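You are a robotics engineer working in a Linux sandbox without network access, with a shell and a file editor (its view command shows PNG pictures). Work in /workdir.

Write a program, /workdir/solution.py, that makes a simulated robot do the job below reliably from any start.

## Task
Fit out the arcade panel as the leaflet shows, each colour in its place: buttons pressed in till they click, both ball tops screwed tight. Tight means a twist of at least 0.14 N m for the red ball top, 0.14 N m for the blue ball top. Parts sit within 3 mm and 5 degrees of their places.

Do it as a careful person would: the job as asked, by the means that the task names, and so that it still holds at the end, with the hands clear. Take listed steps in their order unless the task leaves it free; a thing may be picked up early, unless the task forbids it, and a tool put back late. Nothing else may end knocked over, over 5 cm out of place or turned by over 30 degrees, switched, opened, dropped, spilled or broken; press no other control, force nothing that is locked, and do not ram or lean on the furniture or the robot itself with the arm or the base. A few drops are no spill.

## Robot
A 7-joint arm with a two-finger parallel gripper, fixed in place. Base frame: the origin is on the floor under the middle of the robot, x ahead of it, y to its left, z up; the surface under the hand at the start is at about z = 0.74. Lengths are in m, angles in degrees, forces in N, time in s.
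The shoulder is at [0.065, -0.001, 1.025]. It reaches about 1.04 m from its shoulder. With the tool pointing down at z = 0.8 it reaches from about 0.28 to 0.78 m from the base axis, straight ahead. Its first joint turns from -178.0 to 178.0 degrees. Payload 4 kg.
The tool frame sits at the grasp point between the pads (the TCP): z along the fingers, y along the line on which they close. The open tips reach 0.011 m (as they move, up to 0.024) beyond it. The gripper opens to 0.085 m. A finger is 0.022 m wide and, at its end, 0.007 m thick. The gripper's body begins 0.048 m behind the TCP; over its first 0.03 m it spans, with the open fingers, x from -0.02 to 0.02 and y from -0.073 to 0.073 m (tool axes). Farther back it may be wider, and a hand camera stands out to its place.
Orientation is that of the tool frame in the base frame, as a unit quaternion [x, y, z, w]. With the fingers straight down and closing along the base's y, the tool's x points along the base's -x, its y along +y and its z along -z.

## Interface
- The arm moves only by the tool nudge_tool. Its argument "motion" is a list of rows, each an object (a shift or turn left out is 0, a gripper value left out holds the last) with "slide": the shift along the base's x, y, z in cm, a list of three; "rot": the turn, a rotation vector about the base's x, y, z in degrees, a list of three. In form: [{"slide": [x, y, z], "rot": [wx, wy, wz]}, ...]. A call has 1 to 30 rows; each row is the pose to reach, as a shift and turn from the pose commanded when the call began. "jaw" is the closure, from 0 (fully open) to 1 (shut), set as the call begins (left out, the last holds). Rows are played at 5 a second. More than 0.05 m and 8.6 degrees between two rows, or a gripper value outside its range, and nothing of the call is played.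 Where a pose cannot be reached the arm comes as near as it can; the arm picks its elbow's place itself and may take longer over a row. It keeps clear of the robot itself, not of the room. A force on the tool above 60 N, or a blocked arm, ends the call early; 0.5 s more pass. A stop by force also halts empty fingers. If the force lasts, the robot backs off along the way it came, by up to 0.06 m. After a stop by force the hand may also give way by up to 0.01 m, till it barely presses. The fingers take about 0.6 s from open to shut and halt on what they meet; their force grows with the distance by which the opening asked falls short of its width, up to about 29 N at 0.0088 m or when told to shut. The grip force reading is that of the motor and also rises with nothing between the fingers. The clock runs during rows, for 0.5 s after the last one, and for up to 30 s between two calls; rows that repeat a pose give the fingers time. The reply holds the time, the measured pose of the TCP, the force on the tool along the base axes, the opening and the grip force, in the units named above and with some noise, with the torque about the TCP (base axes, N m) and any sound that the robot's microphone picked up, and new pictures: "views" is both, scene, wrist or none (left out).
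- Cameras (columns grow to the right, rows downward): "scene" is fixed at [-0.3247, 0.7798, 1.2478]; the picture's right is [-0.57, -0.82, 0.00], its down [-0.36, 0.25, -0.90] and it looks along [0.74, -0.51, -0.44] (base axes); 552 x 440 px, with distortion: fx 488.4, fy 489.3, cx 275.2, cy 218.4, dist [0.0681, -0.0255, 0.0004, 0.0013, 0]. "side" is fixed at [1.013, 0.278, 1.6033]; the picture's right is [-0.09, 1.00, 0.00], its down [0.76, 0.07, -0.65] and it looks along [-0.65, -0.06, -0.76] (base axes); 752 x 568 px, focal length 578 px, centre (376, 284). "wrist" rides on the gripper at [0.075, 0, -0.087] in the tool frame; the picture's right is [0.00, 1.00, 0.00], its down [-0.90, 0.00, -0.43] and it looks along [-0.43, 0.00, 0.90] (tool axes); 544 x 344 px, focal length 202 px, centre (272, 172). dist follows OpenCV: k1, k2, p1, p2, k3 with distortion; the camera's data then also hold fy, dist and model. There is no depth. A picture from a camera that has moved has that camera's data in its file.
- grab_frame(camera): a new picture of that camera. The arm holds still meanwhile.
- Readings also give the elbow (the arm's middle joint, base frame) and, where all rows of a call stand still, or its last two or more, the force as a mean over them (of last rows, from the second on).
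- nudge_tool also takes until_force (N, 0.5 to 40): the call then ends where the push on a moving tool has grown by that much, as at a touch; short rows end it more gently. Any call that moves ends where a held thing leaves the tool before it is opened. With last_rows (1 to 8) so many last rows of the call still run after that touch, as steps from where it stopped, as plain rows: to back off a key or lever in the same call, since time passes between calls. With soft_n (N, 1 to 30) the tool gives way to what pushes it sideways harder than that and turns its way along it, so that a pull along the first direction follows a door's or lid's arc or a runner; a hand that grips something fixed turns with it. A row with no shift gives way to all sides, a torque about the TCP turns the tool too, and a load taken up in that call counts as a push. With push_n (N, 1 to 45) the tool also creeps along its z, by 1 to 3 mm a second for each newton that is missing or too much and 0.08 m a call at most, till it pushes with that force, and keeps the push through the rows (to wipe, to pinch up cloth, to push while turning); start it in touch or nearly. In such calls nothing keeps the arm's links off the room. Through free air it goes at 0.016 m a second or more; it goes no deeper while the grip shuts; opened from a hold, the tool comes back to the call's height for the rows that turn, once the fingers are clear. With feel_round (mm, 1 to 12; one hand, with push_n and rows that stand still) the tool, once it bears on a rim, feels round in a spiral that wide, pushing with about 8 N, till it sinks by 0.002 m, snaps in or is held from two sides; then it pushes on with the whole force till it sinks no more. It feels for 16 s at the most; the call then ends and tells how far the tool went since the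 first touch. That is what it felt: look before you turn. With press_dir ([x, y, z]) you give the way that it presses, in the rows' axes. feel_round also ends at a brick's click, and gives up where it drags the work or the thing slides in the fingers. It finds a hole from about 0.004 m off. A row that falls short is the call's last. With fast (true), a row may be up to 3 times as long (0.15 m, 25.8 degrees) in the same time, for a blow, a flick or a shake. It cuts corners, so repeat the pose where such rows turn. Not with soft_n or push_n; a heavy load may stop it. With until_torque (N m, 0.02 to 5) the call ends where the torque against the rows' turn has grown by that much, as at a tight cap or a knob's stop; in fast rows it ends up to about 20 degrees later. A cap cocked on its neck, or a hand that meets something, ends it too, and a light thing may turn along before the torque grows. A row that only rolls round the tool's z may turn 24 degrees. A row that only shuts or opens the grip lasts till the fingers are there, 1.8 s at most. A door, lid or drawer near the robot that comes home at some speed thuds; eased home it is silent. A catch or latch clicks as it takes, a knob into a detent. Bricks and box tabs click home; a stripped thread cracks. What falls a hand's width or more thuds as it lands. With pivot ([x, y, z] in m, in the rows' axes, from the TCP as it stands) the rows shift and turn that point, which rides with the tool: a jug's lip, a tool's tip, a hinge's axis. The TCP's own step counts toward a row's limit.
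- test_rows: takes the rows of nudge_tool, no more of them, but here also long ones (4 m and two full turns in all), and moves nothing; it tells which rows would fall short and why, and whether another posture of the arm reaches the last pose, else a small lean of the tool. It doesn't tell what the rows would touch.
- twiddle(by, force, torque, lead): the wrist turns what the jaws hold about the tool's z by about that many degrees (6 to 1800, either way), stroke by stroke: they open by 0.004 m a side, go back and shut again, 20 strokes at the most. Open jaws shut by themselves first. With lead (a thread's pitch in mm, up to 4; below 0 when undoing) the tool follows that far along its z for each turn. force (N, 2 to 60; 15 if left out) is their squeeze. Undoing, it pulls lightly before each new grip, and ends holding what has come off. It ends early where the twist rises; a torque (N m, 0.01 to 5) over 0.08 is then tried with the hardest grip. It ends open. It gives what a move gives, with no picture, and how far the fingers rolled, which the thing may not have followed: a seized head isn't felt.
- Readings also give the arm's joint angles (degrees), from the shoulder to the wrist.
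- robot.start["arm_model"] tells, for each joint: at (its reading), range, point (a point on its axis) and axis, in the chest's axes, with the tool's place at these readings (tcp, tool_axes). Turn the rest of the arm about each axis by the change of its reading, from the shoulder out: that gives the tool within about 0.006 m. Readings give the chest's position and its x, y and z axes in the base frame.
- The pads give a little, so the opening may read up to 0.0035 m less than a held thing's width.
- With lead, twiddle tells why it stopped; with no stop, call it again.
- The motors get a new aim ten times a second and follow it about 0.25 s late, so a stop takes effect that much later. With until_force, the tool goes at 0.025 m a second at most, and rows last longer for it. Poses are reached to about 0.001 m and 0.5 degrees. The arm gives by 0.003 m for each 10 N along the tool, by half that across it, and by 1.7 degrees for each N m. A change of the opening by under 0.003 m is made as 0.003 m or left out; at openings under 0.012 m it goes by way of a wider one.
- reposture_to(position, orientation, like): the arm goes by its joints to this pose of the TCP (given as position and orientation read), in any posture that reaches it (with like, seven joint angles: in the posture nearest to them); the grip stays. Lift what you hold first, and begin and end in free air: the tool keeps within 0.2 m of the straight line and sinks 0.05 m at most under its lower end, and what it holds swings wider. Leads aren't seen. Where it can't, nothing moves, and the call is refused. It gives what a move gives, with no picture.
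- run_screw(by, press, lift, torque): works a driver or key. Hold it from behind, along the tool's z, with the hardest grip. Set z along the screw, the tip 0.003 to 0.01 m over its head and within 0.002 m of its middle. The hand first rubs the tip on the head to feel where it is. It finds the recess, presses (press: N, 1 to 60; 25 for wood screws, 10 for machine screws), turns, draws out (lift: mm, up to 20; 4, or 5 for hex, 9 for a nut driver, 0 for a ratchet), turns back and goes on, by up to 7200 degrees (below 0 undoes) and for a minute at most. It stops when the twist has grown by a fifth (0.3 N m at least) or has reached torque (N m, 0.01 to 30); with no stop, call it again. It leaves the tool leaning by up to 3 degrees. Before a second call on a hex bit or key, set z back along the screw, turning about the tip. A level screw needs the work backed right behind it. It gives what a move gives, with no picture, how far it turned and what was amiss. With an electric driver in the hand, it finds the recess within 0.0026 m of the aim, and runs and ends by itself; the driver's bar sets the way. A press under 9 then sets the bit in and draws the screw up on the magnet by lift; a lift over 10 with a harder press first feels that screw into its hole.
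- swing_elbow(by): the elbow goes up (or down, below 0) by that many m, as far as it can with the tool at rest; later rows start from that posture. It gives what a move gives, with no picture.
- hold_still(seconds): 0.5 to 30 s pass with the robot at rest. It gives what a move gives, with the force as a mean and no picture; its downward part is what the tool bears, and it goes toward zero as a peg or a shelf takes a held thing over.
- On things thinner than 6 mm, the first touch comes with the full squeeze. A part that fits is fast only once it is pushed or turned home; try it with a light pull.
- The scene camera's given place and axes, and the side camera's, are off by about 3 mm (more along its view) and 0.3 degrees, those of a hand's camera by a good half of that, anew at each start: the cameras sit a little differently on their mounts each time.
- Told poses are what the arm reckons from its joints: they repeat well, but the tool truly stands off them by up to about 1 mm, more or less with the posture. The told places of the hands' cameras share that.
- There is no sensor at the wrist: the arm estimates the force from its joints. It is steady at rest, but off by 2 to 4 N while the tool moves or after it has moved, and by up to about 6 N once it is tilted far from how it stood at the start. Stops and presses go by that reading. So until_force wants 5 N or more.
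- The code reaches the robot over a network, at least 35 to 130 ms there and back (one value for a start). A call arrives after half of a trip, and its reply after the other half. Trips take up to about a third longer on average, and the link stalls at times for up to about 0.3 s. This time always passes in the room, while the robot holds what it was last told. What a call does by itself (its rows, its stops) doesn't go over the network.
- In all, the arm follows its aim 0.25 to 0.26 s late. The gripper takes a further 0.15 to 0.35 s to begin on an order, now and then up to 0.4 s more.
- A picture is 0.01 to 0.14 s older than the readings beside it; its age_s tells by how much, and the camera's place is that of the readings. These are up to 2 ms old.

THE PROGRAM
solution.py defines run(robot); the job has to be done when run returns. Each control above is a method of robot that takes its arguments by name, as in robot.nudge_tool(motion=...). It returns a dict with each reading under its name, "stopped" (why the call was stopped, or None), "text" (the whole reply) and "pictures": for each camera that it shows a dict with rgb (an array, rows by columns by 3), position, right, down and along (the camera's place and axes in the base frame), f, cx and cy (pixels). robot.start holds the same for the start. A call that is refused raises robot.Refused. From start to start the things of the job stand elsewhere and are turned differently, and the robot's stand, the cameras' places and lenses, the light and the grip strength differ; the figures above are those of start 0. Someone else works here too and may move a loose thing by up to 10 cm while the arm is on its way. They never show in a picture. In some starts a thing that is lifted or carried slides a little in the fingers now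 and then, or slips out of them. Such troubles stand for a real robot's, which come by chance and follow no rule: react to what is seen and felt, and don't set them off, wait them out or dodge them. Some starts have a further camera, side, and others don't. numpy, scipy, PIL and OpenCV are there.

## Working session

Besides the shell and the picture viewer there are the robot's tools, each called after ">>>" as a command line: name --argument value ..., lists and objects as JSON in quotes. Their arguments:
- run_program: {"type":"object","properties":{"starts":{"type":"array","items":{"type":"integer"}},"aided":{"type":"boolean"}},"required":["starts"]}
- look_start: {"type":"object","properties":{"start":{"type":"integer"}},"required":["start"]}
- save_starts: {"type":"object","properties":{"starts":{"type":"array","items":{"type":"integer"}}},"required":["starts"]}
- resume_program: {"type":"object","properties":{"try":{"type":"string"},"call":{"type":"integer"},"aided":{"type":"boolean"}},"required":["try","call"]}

Start 0 reads:
time: 0.0
position: [0.1077, 0.3605, 1.1241]
orientation: [0.0, 1.0, 0.0, 0.0]
contact_force: [0.0, 0.0, 0.0]
wrist_torque: [0.0, 0.0, 0.0]
opening: 0.0851
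grasp_force: 0.1
joint angles: [81.6, 6.8, -0.8, 84.9, 0.1, 88.4, 97.6]
elbow: [0.0731, 0.048, 1.443]
chest position: [0.0, 0.0, 1.0248]
chest axes: [[1.0, 0.0, 0.0], [0.0, 1.0, 0.0], [0.0, 0.0, 1.0]]
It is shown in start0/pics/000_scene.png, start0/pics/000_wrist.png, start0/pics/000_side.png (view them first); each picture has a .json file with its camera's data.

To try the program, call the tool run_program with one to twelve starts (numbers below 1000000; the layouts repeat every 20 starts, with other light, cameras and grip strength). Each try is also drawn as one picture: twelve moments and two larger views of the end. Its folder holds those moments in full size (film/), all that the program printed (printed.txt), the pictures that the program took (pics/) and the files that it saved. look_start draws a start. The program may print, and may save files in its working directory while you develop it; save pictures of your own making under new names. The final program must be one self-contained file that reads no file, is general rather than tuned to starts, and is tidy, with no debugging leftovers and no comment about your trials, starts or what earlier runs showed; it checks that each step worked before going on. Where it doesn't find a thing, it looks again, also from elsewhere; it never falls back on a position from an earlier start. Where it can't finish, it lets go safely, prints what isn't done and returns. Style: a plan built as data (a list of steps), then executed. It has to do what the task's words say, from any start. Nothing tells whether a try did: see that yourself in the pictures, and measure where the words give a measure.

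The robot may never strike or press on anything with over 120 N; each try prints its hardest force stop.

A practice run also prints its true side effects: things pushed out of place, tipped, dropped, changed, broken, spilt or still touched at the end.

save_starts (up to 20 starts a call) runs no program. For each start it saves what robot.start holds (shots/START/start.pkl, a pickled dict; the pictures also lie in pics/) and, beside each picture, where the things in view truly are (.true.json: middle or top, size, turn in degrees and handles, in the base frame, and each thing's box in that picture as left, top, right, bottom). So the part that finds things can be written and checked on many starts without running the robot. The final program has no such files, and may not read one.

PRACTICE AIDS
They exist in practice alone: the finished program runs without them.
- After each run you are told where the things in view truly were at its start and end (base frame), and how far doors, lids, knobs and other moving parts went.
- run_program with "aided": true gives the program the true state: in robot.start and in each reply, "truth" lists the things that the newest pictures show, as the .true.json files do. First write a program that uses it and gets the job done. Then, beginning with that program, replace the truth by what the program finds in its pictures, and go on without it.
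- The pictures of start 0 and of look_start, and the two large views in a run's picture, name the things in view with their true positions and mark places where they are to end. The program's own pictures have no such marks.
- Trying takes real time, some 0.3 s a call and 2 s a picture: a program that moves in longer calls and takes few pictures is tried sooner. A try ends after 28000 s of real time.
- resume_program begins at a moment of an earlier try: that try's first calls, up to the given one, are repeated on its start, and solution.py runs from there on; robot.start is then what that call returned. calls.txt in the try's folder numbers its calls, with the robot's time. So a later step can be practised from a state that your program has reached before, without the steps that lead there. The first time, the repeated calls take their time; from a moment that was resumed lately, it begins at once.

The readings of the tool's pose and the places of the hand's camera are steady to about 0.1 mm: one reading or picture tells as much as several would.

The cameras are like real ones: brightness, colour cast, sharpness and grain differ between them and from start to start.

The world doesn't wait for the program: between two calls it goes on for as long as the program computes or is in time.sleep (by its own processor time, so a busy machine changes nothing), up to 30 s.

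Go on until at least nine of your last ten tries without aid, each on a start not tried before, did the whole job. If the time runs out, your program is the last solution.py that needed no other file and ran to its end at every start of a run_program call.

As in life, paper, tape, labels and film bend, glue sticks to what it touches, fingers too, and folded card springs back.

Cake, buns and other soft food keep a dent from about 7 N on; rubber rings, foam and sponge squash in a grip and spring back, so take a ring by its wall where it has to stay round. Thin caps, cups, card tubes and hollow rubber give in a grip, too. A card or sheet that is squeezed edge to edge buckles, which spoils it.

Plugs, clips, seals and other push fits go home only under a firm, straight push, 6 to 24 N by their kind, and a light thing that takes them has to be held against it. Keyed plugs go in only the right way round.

```bash
cd /workdir; ls -laR . | head -50; cat start0/pics/*.json; nproc; free -g; python3 -c "import cv2, scipy, numpy; print(cv2.__version__, scipy.__version__, numpy.__version__)"
```

```text
.:
total 16
drwxr-xr-x  4 agent agent 4096 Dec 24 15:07 .
drwxr-xr-x 22 root  root  4096 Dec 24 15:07 ..
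drwxr-xr-x  2 agent agent 4096 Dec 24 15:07 pics
drwxr-xr-x  3 agent agent 4096 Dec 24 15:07 start0

./pics:
total 8
drwxr-xr-x 2 agent agent 4096 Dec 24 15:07 .
drwxr-xr-x 4 agent agent 4096 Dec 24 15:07 ..

./start0:
total 12
drwxr-xr-x 3 agent agent 4096 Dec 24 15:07 .
drwxr-xr-x 4 agent agent 4096 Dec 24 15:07 ..
drwxr-xr-x 2 agent agent 4096 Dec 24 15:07 pics

./start0/pics:
total 1416
drwxr-xr-x 2 agent agent   4096 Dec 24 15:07 .
drwxr-xr-x 3 agent agent   4096 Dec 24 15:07 ..
-rw-r--r-- 1 agent agent    277 Jan  1  1970 000_scene.json
-rw-r--r-- 1 agent agent 397499 Jan  1  1970 000_scene.png
-rw-r--r-- 1 agent agent    195 Jan  1  1970 000_side.json
-rw-r--r-- 1 agent agent 720287 Jan  1  1970 000_side.png
-rw-r--r-- 1 agent agent    195 Jan  1  1970 000_wrist.json
-rw-r--r-- 1 agent agent 303851 Jan  1  1970 000_wrist.png
{"position": [-0.3247, 0.7798, 1.2478], "right": [-0.5664, -0.8241, 0.0], "down": [-0.3597, 0.2472, -0.8997], "along": [0.7415, -0.5096, -0.4365], "f": 488.4, "cx": 275.2, "cy": 218.4, "fy": 489.3, "dist": [0.0681, -0.0255, 0.0004, 0.0013, 0], "model": "radial", "age_s": 0.05}{"position": [1.013, 0.278, 1.6033], "right": [-0.0863, 0.9963, 0.0], "down": [0.757, 0.0656, -0.6501], "along": [-0.6477, -0.0561, -0.7598], "f": 578.2, "cx": 376.0, "cy": 284.0, "age_s": 0.108}{"position": [0.0321, 0.3604, 1.2117], "right": [-0.0002, 1.0, 0.0001], "down": [0.9031, 0.0002, 0.4295], "along": [0.4295, 0.0002, -0.9031], "f": 202.3, "cx": 272.0, "cy": 172.0, "age_s": 0.041}2
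               total        used        free      shared  buff/cache   available
Mem:               3           0           3           0           0           3
Swap:              0           0           0
4.12.0 1.16.1 2.3.5
```

View /workdir/start0/pics/000_scene.png

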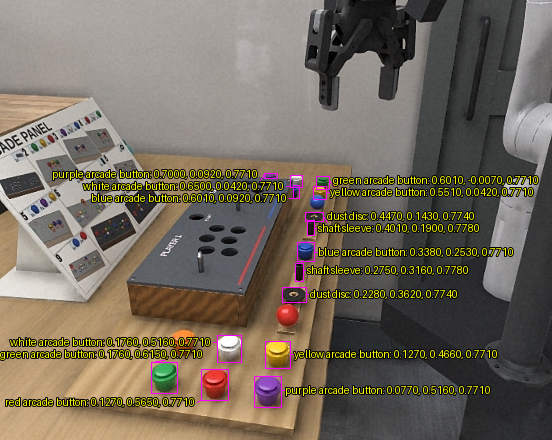

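View /workdir/start0/pics/000_wrist.png

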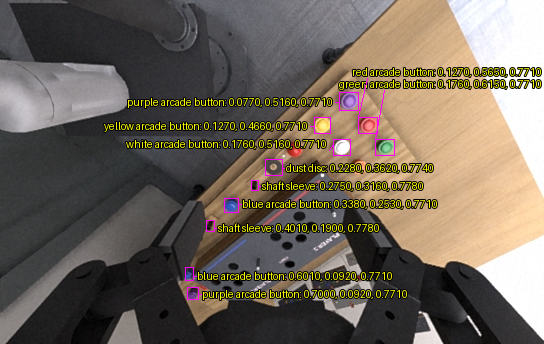

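View /workdir/start0/pics/000_side.png

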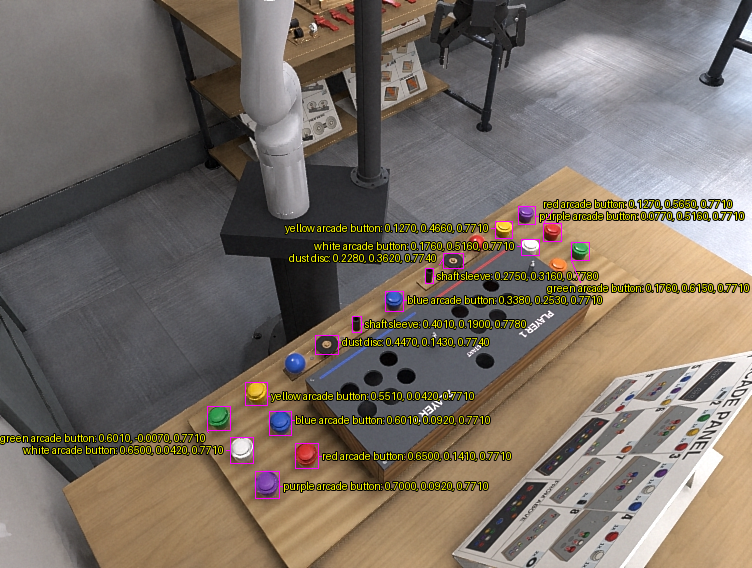

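>>> save_starts --starts '[0,1,2,3,4,5,6,7,8,9,10,11,12,13,14,15,16,17,18,19]'

```text
shots/0: start.pkl, pics/000_scene.true.json, pics/000_wrist.true.json, pics/000_side.true.json
shots/1: start.pkl, pics/000_scene.true.json, pics/000_wrist.true.json, pics/000_side.true.json
shots/2: start.pkl, pics/000_scene.true.json, pics/000_wrist.true.json, pics/000_side.true.json
shots/3: start.pkl, pics/000_scene.true.json, pics/000_wrist.true.json, pics/000_side.true.json
shots/4: start.pkl, pics/000_scene.true.json, pics/000_wrist.true.json, pics/000_side.true.json
shots/5: start.pkl, pics/000_scene.true.json, pics/000_wrist.true.json, pics/000_side.true.json
shots/6: start.pkl, pics/000_scene.true.json, pics/000_wrist.true.json, pics/000_side.true.json
shots/7: start.pkl, pics/000_scene.true.json, pics/000_wrist.true.json, pics/000_side.true.json
shots/8: start.pkl, pics/000_scene.true.json, pics/000_wrist.true.json, pics/000_side.true.json
shots/9: start.pkl, pics/000_scene.true.json, pics/000_wrist.true.json, pics/000_side.true.json
shots/10: start.pkl, pics/000_scene.true.json, pics/000_wrist.true.json, pics/000_side.true.json
shots/11: start.pkl, pics/000_scene.true.json, pics/000_wrist.true.json, pics/000_side.true.json
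shots/12: start.pkl, pics/000_scene.true.json, pics/000_wrist.true.json, pics/000_side.true.json
shots/13: start.pkl, pics/000_scene.true.json, pics/000_wrist.true.json, pics/000_side.true.json
shots/14: start.pkl, pics/000_scene.true.json, pics/000_wrist.true.json, pics/000_side.true.json
shots/15: start.pkl, pics/000_scene.true.json, pics/000_wrist.true.json, pics/000_side.true.json
shots/16: start.pkl, pics/000_scene.true.json, pics/000_wrist.true.json, pics/000_side.true.json
shots/17: start.pkl, pics/000_scene.true.json, pics/000_wrist.true.json, pics/000_side.true.json
shots/18: start.pkl, pics/000_scene.true.json, pics/000_wrist.true.json, pics/000_side.true.json
shots/19: start.pkl, pics/000_scene.true.json, pics/000_wrist.true.json, pics/000_side.true.json
```

```bash
cd /workdir; ls shots/0 shots/0/pics; for f in shots/0/pics/*.true.json; do echo $f; cat $f; echo; done; python3 -c "
import pickle
d=pickle.load(open('shots/0/start.pkl','rb'))
for k,v in d.items():
    if k=='pictures':
        for c,p in v.items(): print(c,{a:(b if a!='rgb' else b.shape) for a,b in p.items()})
    else: print(k,v)
"
```

```text
shots/0:
pics
start.pkl

shots/0/pics:
000_scene.json
000_scene.png
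000_scene.true.json
000_side.json
000_side.png
000_side.true.json
000_wrist.json
000_wrist.png
000_wrist.true.json
shots/0/pics/000_scene.true.json
{"time_s": 0.0, "things": [{"name": "shaft sleeve", "centre": [0.275, 0.316, 0.778], "size": [0.014, 0.014, 0.029], "yaw": 45.0, "tilt": 0, "foot_top_z": [0.763, 0.792], "box": [295, 263, 303, 281]}, {"name": "dust disc", "centre": [0.228, 0.362, 0.774], "size": [0.04, 0.04, 0.002], "yaw": 45.0, "tilt": 0, "foot_top_z": [0.773, 0.775], "box": [282, 287, 306, 302]}, {"name": "shaft sleeve", "centre": [0.401, 0.19, 0.778], "size": [0.014, 0.014, 0.029], "yaw": 45.0, "tilt": 0, "foot_top_z": [0.763, 0.792], "box": [307, 220, 314, 235]}, {"name": "dust disc", "centre": [0.447, 0.143, 0.774], "size": [0.04, 0.04, 0.002], "yaw": 45.0, "tilt": 0, "foot_top_z": [0.773, 0.775], "box": [305, 212, 323, 221]}, {"name": "red arcade button", "centre": [0.65, 0.141, 0.771], "size": [0.034, 0.034, 0.028], "yaw": 45.0, "tilt": 0, "foot_top_z": [0.757, 0.785]}, {"name": "yellow arcade button", "centre": [0.551, 0.042, 0.771], "size": [0.034, 0.034, 0.028], "yaw": 45.0, "tilt": 0, "foot_top_z": [0.757, 0.785], "box": [313, 186, 326, 199]}, {"name": "green arcade button", "centre": [0.601, -0.007, 0.771], "size": [0.034, 0.034, 0.028], "yaw": 45.0, "tilt": 0, "foot_top_z": [0.757, 0.785], "box": [316, 176, 329, 189]}, {"name": "blue arcade button", "centre": [0.338, 0.253, 0.771], "size": [0.034, 0.034, 0.028], "yaw": 45.0, "tilt": 0, "foot_top_z": [0.757, 0.785], "box": [297, 242, 314, 261]}, {"name": "white arcade button", "centre": [0.65, 0.042, 0.771], "size": [0.034, 0.034, 0.028], "yaw": 45.0, "tilt": 0, "foot_top_z": [0.757, 0.785], "box": [290, 175, 302, 187]}, {"name": "purple arcade button", "centre": [0.077, 0.516, 0.771], "size": [0.034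, 0.034, 0.028], "yaw": 45.0, "tilt": 0, "foot_top_z": [0.757, 0.785], "box": [254, 376, 281, 407]}, {"name": "green arcade button", "centre": [0.176, 0.615, 0.771], "size": [0.034, 0.034, 0.028], "yaw": 45.0, "tilt": 0, "foot_top_z": [0.757, 0.785], "box": [151, 362, 177, 393]}, {"name": "white arcade button", "centre": [0.176, 0.516, 0.771], "size": [0.034, 0.034, 0.028], "yaw": 45.0, "tilt": 0, "foot_top_z": [0.757, 0.785], "box": [217, 335, 241, 362]}, {"name": "red arcade button", "centre": [0.127, 0.565, 0.771], "size": [0.034, 0.034, 0.028], "yaw": 45.0, "tilt": 0, "foot_top_z": [0.757, 0.785], "box": [201, 369, 228, 400]}, {"name": "yellow arcade button", "centre": [0.127, 0.466, 0.771], "size": [0.034, 0.034, 0.028], "yaw": 45.0, "tilt": 0, "foot_top_z": [0.757, 0.785], "box": [265, 341, 290, 368]}, {"name": "purple arcade button", "centre": [0.7, 0.092, 0.771], "size": [0.034, 0.034, 0.028], "yaw": 45.0, "tilt": 0, "foot_top_z": [0.757, 0.785], "box": [264, 173, 277, 178]}, {"name": "blue arcade button", "centre": [0.601, 0.092, 0.771], "size": [0.034, 0.034, 0.028], "yaw": 45.0, "tilt": 0, "foot_top_z": [0.757, 0.785], "box": [293, 185, 299, 198]}]}
shots/0/pics/000_side.true.json
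{"time_s": 0.0, "things": [{"name": "shaft sleeve", "centre": [0.275, 0.316, 0.778], "size": [0.014, 0.014, 0.029], "yaw": 45.0, "tilt": 0, "foot_top_z": [0.763, 0.792], "box": [425, 268, 433, 283]}, {"name": "dust disc", "centre": [0.228, 0.362, 0.774], "size": [0.04, 0.04, 0.002], "yaw": 45.0, "tilt": 0, "foot_top_z": [0.773, 0.775], "box": [443, 253, 463, 268]}, {"name": "shaft sleeve", "centre": [0.401, 0.19, 0.778], "size": [0.014, 0.014, 0.029], "yaw": 45.0, "tilt": 0, "foot_top_z": [0.763, 0.792], "box": [352, 316, 361, 332]}, {"name": "dust disc", "centre": [0.447, 0.143, 0.774], "size": [0.04, 0.04, 0.002], "yaw": 45.0, "tilt": 0, "foot_top_z": [0.773, 0.775], "box": [315, 335, 338, 354]}, {"name": "red arcade button", "centre": [0.65, 0.141, 0.771], "size": [0.034, 0.034, 0.028], "yaw": 45.0, "tilt": 0, "foot_top_z": [0.757, 0.785], "box": [295, 443, 318, 468]}, {"name": "yellow arcade button", "centre": [0.551, 0.042, 0.771], "size": [0.034, 0.034, 0.028], "yaw": 45.0, "tilt": 0, "foot_top_z": [0.757, 0.785], "box": [245, 382, 267, 405]}, {"name": "green arcade button", "centre": [0.601, -0.007, 0.771], "size": [0.034, 0.034, 0.028], "yaw": 45.0, "tilt": 0, "foot_top_z": [0.757, 0.785], "box": [207, 406, 230, 430]}, {"name": "blue arcade button", "centre": [0.338, 0.253, 0.771], "size": [0.034, 0.034, 0.028], "yaw": 45.0, "tilt": 0, "foot_top_z": [0.757, 0.785], "box": [385, 291, 403, 311]}, {"name": "white arcade button", "centre": [0.65, 0.042, 0.771], "size": [0.034, 0.034, 0.028], "yaw": 45.0, "tilt": 0, "foot_top_z": [0.757, 0.785], "box": [230, 437, 253, 463]}, {"name": "purple arcade button", "centre": [0.077, 0.516, 0.771], "size": [0.034, 0.034, 0.028], "yaw": 45.0, "tilt": 0, "foot_top_z": [0.757, 0.785], "box": [518, 206, 535, 224]}, {"name": "green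 arcade button", "centre": [0.176, 0.615, 0.771], "size": [0.034, 0.034, 0.028], "yaw": 45.0, "tilt": 0, "foot_top_z": [0.757, 0.785], "box": [571, 242, 589, 260]}, {"name": "white arcade button", "centre": [0.176, 0.516, 0.771], "size": [0.034, 0.034, 0.028], "yaw": 45.0, "tilt": 0, "foot_top_z": [0.757, 0.785], "box": [521, 239, 539, 255]}, {"name": "red arcade button", "centre": [0.127, 0.565, 0.771], "size": [0.034, 0.034, 0.028], "yaw": 45.0, "tilt": 0, "foot_top_z": [0.757, 0.785], "box": [543, 223, 561, 241]}, {"name": "yellow arcade button", "centre": [0.127, 0.466, 0.771], "size": [0.034, 0.034, 0.028], "yaw": 45.0, "tilt": 0, "foot_top_z": [0.757, 0.785], "box": [495, 221, 512, 238]}, {"name": "purple arcade button", "centre": [0.7, 0.092, 0.771], "size": [0.034, 0.034, 0.028], "yaw": 45.0, "tilt": 0, "foot_top_z": [0.757, 0.785], "box": [255, 471, 279, 498]}, {"name": "blue arcade button", "centre": [0.601, 0.092, 0.771], "size": [0.034, 0.034, 0.028], "yaw": 45.0, "tilt": 0, "foot_top_z": [0.757, 0.785], "box": [269, 411, 291, 435]}]}
shots/0/pics/000_wrist.true.json
{"time_s": 0.0, "things": [{"name": "shaft sleeve", "centre": [0.275, 0.316, 0.778], "size": [0.014, 0.014, 0.029], "yaw": 45.0, "tilt": 0, "foot_top_z": [0.763, 0.792], "box": [251, 180, 258, 190]}, {"name": "dust disc", "centre": [0.228, 0.362, 0.774], "size": [0.04, 0.04, 0.002], "yaw": 45.0, "tilt": 0, "foot_top_z": [0.773, 0.775], "box": [265, 159, 282, 175]}, {"name": "shaft sleeve", "centre": [0.401, 0.19, 0.778], "size": [0.014, 0.014, 0.029], "yaw": 45.0, "tilt": 0, "foot_top_z": [0.763, 0.792], "box": [206, 220, 214, 231]}, {"name": "dust disc", "centre": [0.447, 0.143, 0.774], "size": [0.04, 0.04, 0.002], "yaw": 45.0, "tilt": 0, "foot_top_z": [0.773, 0.775]}, {"name": "red arcade button",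 "centre": [0.65, 0.141, 0.771], "size": [0.034, 0.034, 0.028], "yaw": 45.0, "tilt": 0, "foot_top_z": [0.757, 0.785]}, {"name": "yellow arcade button", "centre": [0.551, 0.042, 0.771], "size": [0.034, 0.034, 0.028], "yaw": 45.0, "tilt": 0, "foot_top_z": [0.757, 0.785]}, {"name": "green arcade button", "centre": [0.601, -0.007, 0.771], "size": [0.034, 0.034, 0.028], "yaw": 45.0, "tilt": 0, "foot_top_z": [0.757, 0.785]}, {"name": "blue arcade button", "centre": [0.338, 0.253, 0.771], "size": [0.034, 0.034, 0.028], "yaw": 45.0, "tilt": 0, "foot_top_z": [0.757, 0.785], "box": [224, 198, 238, 212]}, {"name": "white arcade button", "centre": [0.65, 0.042, 0.771], "size": [0.034, 0.034, 0.028], "yaw": 45.0, "tilt": 0, "foot_top_z": [0.757, 0.785]}, {"name": "purple arcade button", "centre": [0.077, 0.516, 0.771], "size": [0.034, 0.034, 0.028], "yaw": 45.0, "tilt": 0, "foot_top_z": [0.757, 0.785], "box": [339, 92, 358, 110]}, {"name": "green arcade button", "centre": [0.176, 0.615, 0.771], "size": [0.034, 0.034, 0.028], "yaw": 45.0, "tilt": 0, "foot_top_z": [0.757, 0.785], "box": [375, 139, 394, 155]}, {"name": "white arcade button", "centre": [0.176, 0.516, 0.771], "size": [0.034, 0.034, 0.028], "yaw": 45.0, "tilt": 0, "foot_top_z": [0.757, 0.785], "box": [333, 139, 350, 155]}, {"name": "red arcade button", "centre": [0.127, 0.565, 0.771], "size": [0.034, 0.034, 0.028], "yaw": 45.0, "tilt": 0, "foot_top_z": [0.757, 0.785], "box": [358, 117, 377, 133]}, {"name": "yellow arcade button", "centre": [0.127, 0.466, 0.771], "size": [0.034, 0.034, 0.028], "yaw": 45.0, "tilt": 0, "foot_top_z": [0.757, 0.785], "box": [314, 117, 330, 133]}, {"name": "purple arcade button", "centre": [0.7, 0.092, 0.771], "size": [0.034, 0.034, 0.028], "yaw": 45.0, "tilt": 0, "foot_top_z": [0.757, 0.785], "box":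 [187, 287, 198, 299]}, {"name": "blue arcade button", "centre": [0.601, 0.092, 0.771], "size": [0.034, 0.034, 0.028], "yaw": 45.0, "tilt": 0, "foot_top_z": [0.757, 0.785], "box": [185, 267, 193, 280]}]}
stopped None
text time: 0.0
position: [0.1077, 0.3605, 1.1241]
orientation: [0.0, 1.0, 0.0, 0.0]
contact_force: [0.0, 0.0, 0.0]
wrist_torque: [0.0, 0.0, 0.0]
opening: 0.0851
grasp_force: 0.1
joint angles: [81.6, 6.8, -0.8, 84.9, 0.1, 88.4, 97.6]
elbow: [0.0731, 0.048, 1.443]
chest position: [0.0, 0.0, 1.0248]
chest axes: [[1.0, 0.0, 0.0], [0.0, 1.0, 0.0], [0.0, 0.0, 1.0]]
time 0.0
position [0.1077, 0.3605, 1.1241]
orientation [0.0, 1.0, 0.0, 0.0]
contact_force [0.0, 0.0, 0.0]
wrist_torque [0.0, 0.0, 0.0]
opening 0.0851
grasp_force 0.1
joint angles [81.6, 6.8, -0.8, 84.9, 0.1, 88.4, 97.6]
elbow [0.0731, 0.048, 1.443]
chest position [0.0, 0.0, 1.0248]
chest axes [[1.0, 0.0, 0.0], [0.0, 1.0, 0.0], [0.0, 0.0, 1.0]]
scene {'position': array([-0.3247,  0.7798,  1.2478]), 'right': array([-0.5664, -0.8241,  0.    ]), 'down': array([-0.3597,  0.2472, -0.8997]), 'along': array([ 0.7415, -0.5096, -0.4365]), 'f': 488.4, 'cx': 275.2, 'cy': 218.4, 'fy': 489.3, 'dist': array([ 0.0681, -0.0255,  0.0004,  0.0013,  0.    ]), 'model': 'radial', 'age_s': 0.05, 'rgb': (440, 552, 3)}
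wrist {'position': array([0.0321, 0.3604, 1.2117]), 'right': array([-2.e-04,  1.e+00,  1.e-04]), 'down': array([9.031e-01, 2.000e-04, 4.295e-01]), 'along': array([ 4.295e-01,  2.000e-04, -9.031e-01]), 'f': 202.3, 'cx': 272.0, 'cy': 172.0, 'age_s': 0.041, 'rgb': (344, 544, 3)}
side {'position': array([1.013 , 0.278 , 1.6033]), 'right': array([-0.0863,  0.9963,  0.    ]), 'down': array([ 0.757 ,  0.0656, -0.6501]), 'along': array([-0.6477, -0.0561, -0.7598]), 'f': 578.2, 'cx': 376.0, 'cy': 284.0, 'age_s': 0.108, 'rgb': (568, 752, 3)}
arm_model {'at': [81.61, 6.77, -0.76, 84.87, 0.09, 88.37, 97.62], 'range': [[-175.0, 175.0], [-126.0, 126.0], [-175.0, 175.0], [2.0, 145.0], [-175.0, 175.0], [-117.0, 117.0], [-175.0, 175.0]], 'point': [[0.06, 0.0, -0.1284], [0.0653, -0.0008, 0.0], [0.0752, 0.0228, 0.2089], [0.0725, 0.0482, 0.4178], [0.0939, 0.2555, 0.4119], [0.1078, 0.3605, 0.4089], [0.1076, 0.3605, 0.2414]], 'axis': [[0.0, 0.0, 1.0], [-0.9893, 0.1458, 0.0], [-0.0172, -0.1165, -0.993], [-0.9911, 0.1328, 0.0016], [-0.1327, -0.9907, 0.0285], [-0.9911, 0.1328, 0.0], [0.0, 0.0, 1.0]], 'slides': [False, False, False, False, False, False, False], 'tcp': [0.1076, 0.3605, 0.0994], 'tool_axes': [[-1.0, 0.0003, 0.0], [0.0003, 1.0, 0.0], [0.0, 0.0, -1.0]]}
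```

```bash
cd /workdir; cat > sheet.py <<'E'
import pickle, numpy as np, cv2, sys
for cam,(w,h) in dict(scene=(500,400),side=(500,380),wrist=(500,316)).items():
    for part in range(2):
        ims=[]
        for s in range(part*12,min(20,part*12+12)):
            d=pickle.load(open(f'shots/{s}/start.pkl','rb'))
            if cam in d['pictures']:
                im=cv2.resize(d['pictures'][cam]['rgb'][:,:,::-1],(w,h),interpolation=cv2.INTER_AREA)
            else: im=np.zeros((h,w,3),np.uint8)
            im=im.copy();cv2.putText(im,str(s),(5,25),0,0.9,(0,255,255),2)
            ims.append(im)
        while len(ims)%4: ims.append(np.zeros((h,w,3),np.uint8))
        cv2.imwrite(f'pics/sheet_{cam}{part}.png',np.vstack([np.hstack(ims[i:i+4]) for i in range(0,len(ims),4)]))
for s in range(20):
    d=pickle.load(open(f'shots/{s}/start.pkl','rb'))
    print(s,d['position'],d['orientation'],d['chest position'],d['chest axes'][0],d['joint angles'])
    for c,p in d['pictures'].items(): print('    ',c,p['position'],p['along'],p['f'],p['rgb'].shape,p.get('dist'),p.get('model'))
E
python3 sheet.py
```

```text
0 [0.1077, 0.3605, 1.1241] [0.0, 1.0, 0.0, 0.0] [0.0, 0.0, 1.0248] [1.0, 0.0, 0.0] [81.6, 6.8, -0.8, 84.9, 0.1, 88.4, 97.6]
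     scene [-0.3247  0.7798  1.2478] [ 0.7415 -0.5096 -0.4365] 488.4 (440, 552, 3) [ 0.0681 -0.0255  0.0004  0.0013  0.    ] radial
     wrist [0.0321 0.3604 1.2117] [ 4.295e-01  2.000e-04 -9.031e-01] 202.3 (344, 544, 3) None None
     side [1.013  0.278  1.6033] [-0.6477 -0.0561 -0.7598] 578.2 (568, 752, 3) None None
1 [0.3886, 0.312, 1.1225] [0.001, 1.0, 0.0, -0.001] [0.0, 0.0001, 1.0246] [1.0, -0.0002, 0.0] [43.1, 19.4, -0.4, 68.8, 0.1, 91.9, 136.5]
     scene [-0.4418  0.4573  1.3012] [ 0.8521 -0.1692 -0.4953] 527.8 (440, 552, 3) [ 0.0681 -0.0255  0.0004  0.0013  0.    ] radial
     wrist [0.3137 0.3116 1.2101] [ 0.4288 -0.0022 -0.9034] 202.3 (344, 544, 3) None None
     side [0.9238 0.5495 1.6746] [-0.4936 -0.2778 -0.8242] 645.9 (568, 752, 3) None None
2 [0.4169, 0.193, 1.081] [0.001, 1.0, 0.0, 0.0] [-0.0, 0.0, 1.0248] [1.0, 0.0, 0.0] [-0.2, 16.8, -38.7, 84.1, 10.5, 82.8, 141.2]
     scene [-0.3697  0.79    1.2837] [ 0.7506 -0.4819 -0.452 ] 513.5 (440, 552, 3) [ 0.0681 -0.0255  0.0004  0.0013  0.    ] radial
     wrist [0.3423 0.1934 1.1687] [ 4.303e-01  3.000e-04 -9.026e-01] 202.3 (344, 544, 3) None None
     side [ 0.3749 -0.3967  1.5471] [ 0.0069  0.6972 -0.7168] 678.9 (568, 752, 3) None None
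3 [0.3811, 0.257, 1.1321] [0.0, 1.0, 0.0, 0.0] [-0.0001, 0.0002, 1.0249] [1.0, -0.0002, 0.0] [36.4, 13.4, -2.9, 75.2, 0.7, 91.4, 140.8]
     scene [-0.6795  0.8745  1.4394] [ 0.7988 -0.4076 -0.4426] 580.1 (440, 552, 3) [ 0.0681 -0.0255  0.0004  0.0013  0.    ] radial
     wrist [0.3061 0.2576 1.2199] [ 4.311e-01 -7.000e-04 -9.024e-01] 202.3 (344, 544, 3) None None
     side [-0.2018  0.4844  1.6731] [ 0.5249 -0.1599 -0.836 ] 525.6 (568, 752, 3) None None
4 [0.3335, 0.174, 1.1333] [0.0, 1.0, 0.0, 0.0] [0.0001, 0.0001, 1.0248] [1.0, -0.0002, 0.0] [23.2, 1.6, -9.4, 88.9, 0.3, 89.6, 147.5]
     scene [-0.4223  0.65    1.2354] [ 0.8581 -0.3086 -0.4104] 487.9 (440, 552, 3) [ 0.0681 -0.0255  0.0004  0.0013  0.    ] radial
     wrist [0.2588 0.1742 1.221 ] [ 4.307e-01  1.000e-04 -9.025e-01] 202.3 (344, 544, 3) None None
     side [-0.9933  0.7723  1.7771] [ 0.8107 -0.2278 -0.5393] 780.3 (568, 752, 3) None None
5 [0.4317, -0.037, 1.128] [0.0, 1.0, 0.0, 0.0] [0.0, 0.0, 1.0249] [1.0, 0.0, 0.0] [52.8, 33.1, 103.8, 84.3, -32.9, 102.3, -134.3]
     scene [-0.4748  0.4639  1.2323] [ 0.9017 -0.164  -0.4001] 516.0 (440, 552, 3) [ 0.0681 -0.0255  0.0004  0.0013  0.    ] radial
     wrist [ 0.3563 -0.0373  1.2157] [ 4.313e-01  9.000e-04 -9.022e-01] 202.3 (344, 544, 3) None None
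     side [-0.5159  0.3935  1.8414] [ 0.6649 -0.0397 -0.7459] 780.3 (568, 752, 3) None None
6 [0.4504, 0.091, 1.0551] [0.001, 1.0, 0.0, 0.0] [0.0001, -0.0001, 1.0248] [1.0, -0.0002, 0.0] [-31.0, 24.7, -65.2, 88.5, 22.5, 81.3, 144.3]
     scene [-0.4386  0.4947  1.3062] [ 0.8501 -0.2002 -0.4871] 494.9 (440, 552, 3) [ 0.0681 -0.0255  0.0004  0.0013  0.    ] radial
     wrist [0.3753 0.0915 1.1427] [ 4.296e-01  2.000e-04 -9.031e-01] 202.3 (344, 544, 3) None None
     side [-0.416   0.4544  1.9207] [ 0.5866 -0.0857 -0.8054] 780.3 (568, 752, 3) None None
7 [0.1151, 0.3582, 1.0959] [0.0, 1.0, 0.0, 0.0] [0.0001, -0.0, 1.0249] [1.0, -0.0002, 0.0] [80.5, 6.9, -0.6, 90.0, 0.0, 83.2, 98.9]
     scene [-1.0771  0.9244  1.3903] [ 0.8807 -0.3615 -0.3061] 580.1 (440, 552, 3) [ 0.0681 -0.0255  0.0004  0.0013  0.    ] radial
     wrist [0.0398 0.3581 1.1835] [ 4.297e-01  5.000e-04 -9.030e-01] 202.3 (344, 544, 3) None None
     side [ 0.4093 -0.3194  1.61  ] [-0.054   0.6037 -0.7954] 589.6 (568, 752, 3) None None
8 [0.3447, 0.3042, 1.0861] [0.0, 1.0, 0.0, -0.001] [0.0001, -0.0001, 1.0246] [1.0, 0.0, 0.0] [44.2, 14.5, -3.4, 82.2, 0.8, 83.4, 132.4]
     scene [-0.8311  0.515   1.1692] [ 0.9547 -0.1716 -0.243 ] 580.1 (440, 552, 3) [ 0.0681 -0.0255  0.0004  0.0013  0.    ] radial
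     wrist [0.2697 0.3038 1.1739] [ 4.279e-01 -2.000e-04 -9.038e-01] 202.3 (344, 544, 3) None None
     side [-0.2139  0.7184  1.4807] [ 0.5891 -0.4102 -0.6962] 631.2 (568, 752, 3) None None
9 [0.0875, 0.3662, 1.0985] [0.0, 1.0, 0.0, 0.0] [-0.0, 0.0001, 1.025] [1.0, -0.0002, 0.0] [85.5, 7.4, 0.0, 88.8, 0.0, 83.8, 94.5]
     scene [-0.465   0.352   1.2682] [ 0.8856 -0.0667 -0.4596] 484.1 (440, 552, 3) [ 0.0681 -0.0255  0.0004  0.0013  0.    ] radial
     wrist [0.0118 0.3659 1.1862] [ 4.287e-01  8.000e-04 -9.034e-01] 202.3 (344, 544, 3) None None
     side [1.0449 0.2466 1.6581] [-0.629  -0.0292 -0.7769] 598.8 (568, 752, 3) None None
10 [0.0897, 0.3656, 1.1223] [0.0, 1.0, 0.0, 0.0] [0.0, 0.0, 1.025] [1.0, -0.0002, 0.0] [83.9, 7.2, -1.5, 84.7, 0.2, 88.1, 94.6]
     scene [-0.4667  0.4516  1.196 ] [ 0.9233 -0.1228 -0.3639] 517.1 (440, 552, 3) [ 0.0681 -0.0255  0.0004  0.0013  0.    ] radial
     wrist [0.0143 0.3659 1.2098] [ 0.4292 -0.0019 -0.9032] 202.3 (344, 544, 3) None None
     side [0.8622 0.901  1.4287] [-0.5031 -0.6123 -0.6099] 664.8 (568, 752, 3) None None
11 [0.4205, 0.187, 1.0854] [0.001, 1.0, 0.001, 0.0] [0.0001, -0.0001, 1.0248] [1.0, -0.0002, 0.0] [-2.5, 17.1, -40.8, 83.3, 11.1, 83.7, 141.6]
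     scene [-0.506   0.5765  1.1024] [ 0.9331 -0.2645 -0.2436] 569.3 (440, 552, 3) [ 0.0681 -0.0255  0.0004  0.0013  0.    ] radial
     wrist [0.3454 0.1876 1.1732] [ 4.300e-01 -4.000e-04 -9.029e-01] 202.3 (344, 544, 3) None None
     side [-0.1925  0.5262  1.6606] [ 0.5218 -0.1959 -0.8303] 541.3 (568, 752, 3) None None
12 [0.4477, 0.1056, 1.0789] [-0.001, 1.0, 0.0, 0.001] [0.0001, -0.0, 1.0248] [1.0, -0.0002, 0.0] [-29.4, 24.6, -67.3, 84.7, 22.7, 85.6, 142.3]
     scene [-0.5109  0.3855  1.093 ] [ 0.9731 -0.0196 -0.2295] 577.6 (440, 552, 3) [ 0.0681 -0.0255  0.0004  0.0013  0.    ] radial
     wrist [0.3728 0.1058 1.1666] [ 0.4321  0.0014 -0.9019] 202.3 (344, 544, 3) None None
     side [-0.4845  0.8906  1.6696] [ 0.6593 -0.4222 -0.6222] 780.3 (568, 752, 3) None None
13 [0.3229, 0.3269, 1.0736] [0.0, 1.0, 0.0, 0.0] [0.0001, -0.0, 1.0249] [1.0, 0.0, 0.0] [51.6, 15.0, 0.8, 83.8, -0.2, 81.2, 129.2]
     scene [-0.7086  0.7203  1.4186] [ 0.8466 -0.305  -0.4363] 580.1 (440, 552, 3) [ 0.0681 -0.0255  0.0004  0.0013  0.    ] radial
     wrist [0.2478 0.3274 1.1613] [ 0.4306  0.     -0.9026] 202.3 (344, 544, 3) None None
     side [-0.2069  0.3258  1.6524] [ 0.5564  0.0341 -0.8302] 718.2 (568, 752, 3) None None
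14 [0.4012, 0.2244, 1.1044] [0.001, 1.0, 0.0, 0.0] [0.0, 0.0, 1.0249] [1.0, -0.0002, 0.0] [18.0, 14.3, -20.3, 80.2, 4.9, 86.4, 141.9]
     scene [-0.7948  0.1371  1.3373] [ 0.9312  0.0983 -0.351 ] 580.1 (440, 552, 3) [ 0.0681 -0.0255  0.0004  0.0013  0.    ] radial
     wrist [0.3267 0.2249 1.1921] [ 0.4305 -0.001  -0.9026] 202.3 (344, 544, 3) None None
     side [-0.4704  0.9889  1.5982] [ 0.6388 -0.5113 -0.5749] 780.3 (568, 752, 3) None None
15 [0.3386, 0.3112, 1.0869] [0.0, 1.0, 0.0, 0.0] [0.0001, 0.0001, 1.0248] [1.0, -0.0002, 0.0] [45.1, 14.6, -4.0, 81.9, 1.0, 83.5, 131.0]
     scene [-0.3722  0.7871  1.1265] [ 0.7909 -0.5402 -0.2875] 526.2 (440, 552, 3) [ 0.0681 -0.0255  0.0004  0.0013  0.    ] radial
     wrist [0.2632 0.3118 1.1748] [ 4.296e-01 -6.000e-04 -9.030e-01] 202.3 (344, 544, 3) None None
     side [ 0.4425 -0.321   1.6204] [-0.0821  0.6098 -0.7883] 612.9 (568, 752, 3) None None
16 [0.4334, 0.1537, 1.1227] [0.0, 1.0, 0.0, 0.0] [0.0001, -0.0001, 1.0249] [1.0, 0.0, 0.0] [-6.5, 16.0, -39.9, 77.4, 10.2, 90.1, 147.8]
     scene [-0.3806  0.7425  1.164 ] [ 0.8064 -0.4861 -0.3367] 507.8 (440, 552, 3) [ 0.0681 -0.0255  0.0004  0.0013  0.    ] radial
     wrist [0.3582 0.1541 1.21  ] [ 4.298e-01  4.000e-04 -9.029e-01] 202.3 (344, 544, 3) None None
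     side [-0.3173  0.6189  1.95  ] [ 0.5109 -0.2378 -0.8261] 780.3 (568, 752, 3) None None
17 [0.2802, 0.2516, 1.121] [0.0, 1.0, 0.0, 0.001] [-0.0001, -0.0001, 1.0248] [1.0, -0.0002, 0.0] [47.9, 2.8, -0.8, 89.9, 0.1, 87.3, 131.3]
     scene [-0.4582  0.4622  1.2583] [ 0.8854 -0.1705 -0.4325] 506.6 (440, 552, 3) [ 0.0681 -0.0255  0.0004  0.0013  0.    ] radial
     wrist [0.2045 0.2515 1.2086] [ 0.4307  0.001  -0.9025] 202.3 (344, 544, 3) None None
     side [ 0.4446 -0.3148  1.6297] [-0.0837  0.5522 -0.8295] 618.7 (568, 752, 3) None None
18 [0.264, 0.3764, 1.027] [0.001, 1.0, 0.0, 0.0] [-0.0001, 0.0, 1.0248] [1.0, -0.0002, 0.0] [60.9, 17.6, -0.6, 89.0, 0.2, 73.4, 118.4]
     scene [-0.4868  0.4225  1.1653] [ 0.9326 -0.0915 -0.3491] 548.3 (440, 552, 3) [ 0.0681 -0.0255  0.0004  0.0013  0.    ] radial
     wrist [0.1888 0.3772 1.1145] [ 0.43   -0.001  -0.9029] 202.3 (344, 544, 3) None None
     side [0.6167 0.9214 1.628 ] [-0.2628 -0.6034 -0.7529] 699.8 (568, 752, 3) None None
19 [0.1082, 0.3602, 1.1297] [0.0, 1.0, 0.0, 0.0] [0.0001, 0.0001, 1.0248] [1.0, -0.0002, 0.0] [81.8, 6.7, -0.5, 83.9, 0.1, 89.4, 97.7]
     scene [-0.7434  0.7714  1.381 ] [ 0.8614 -0.319  -0.3953] 580.1 (440, 552, 3) [ 0.0681 -0.0255  0.0004  0.0013  0.    ] radial
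     wrist [0.0329 0.3608 1.2174] [ 0.4299  0.0012 -0.9029] 202.3 (344, 544, 3) None None
     side [ 0.5181 -0.2466  1.6808] [-0.1711  0.5184 -0.8378] 567.1 (568, 752, 3) None None
```

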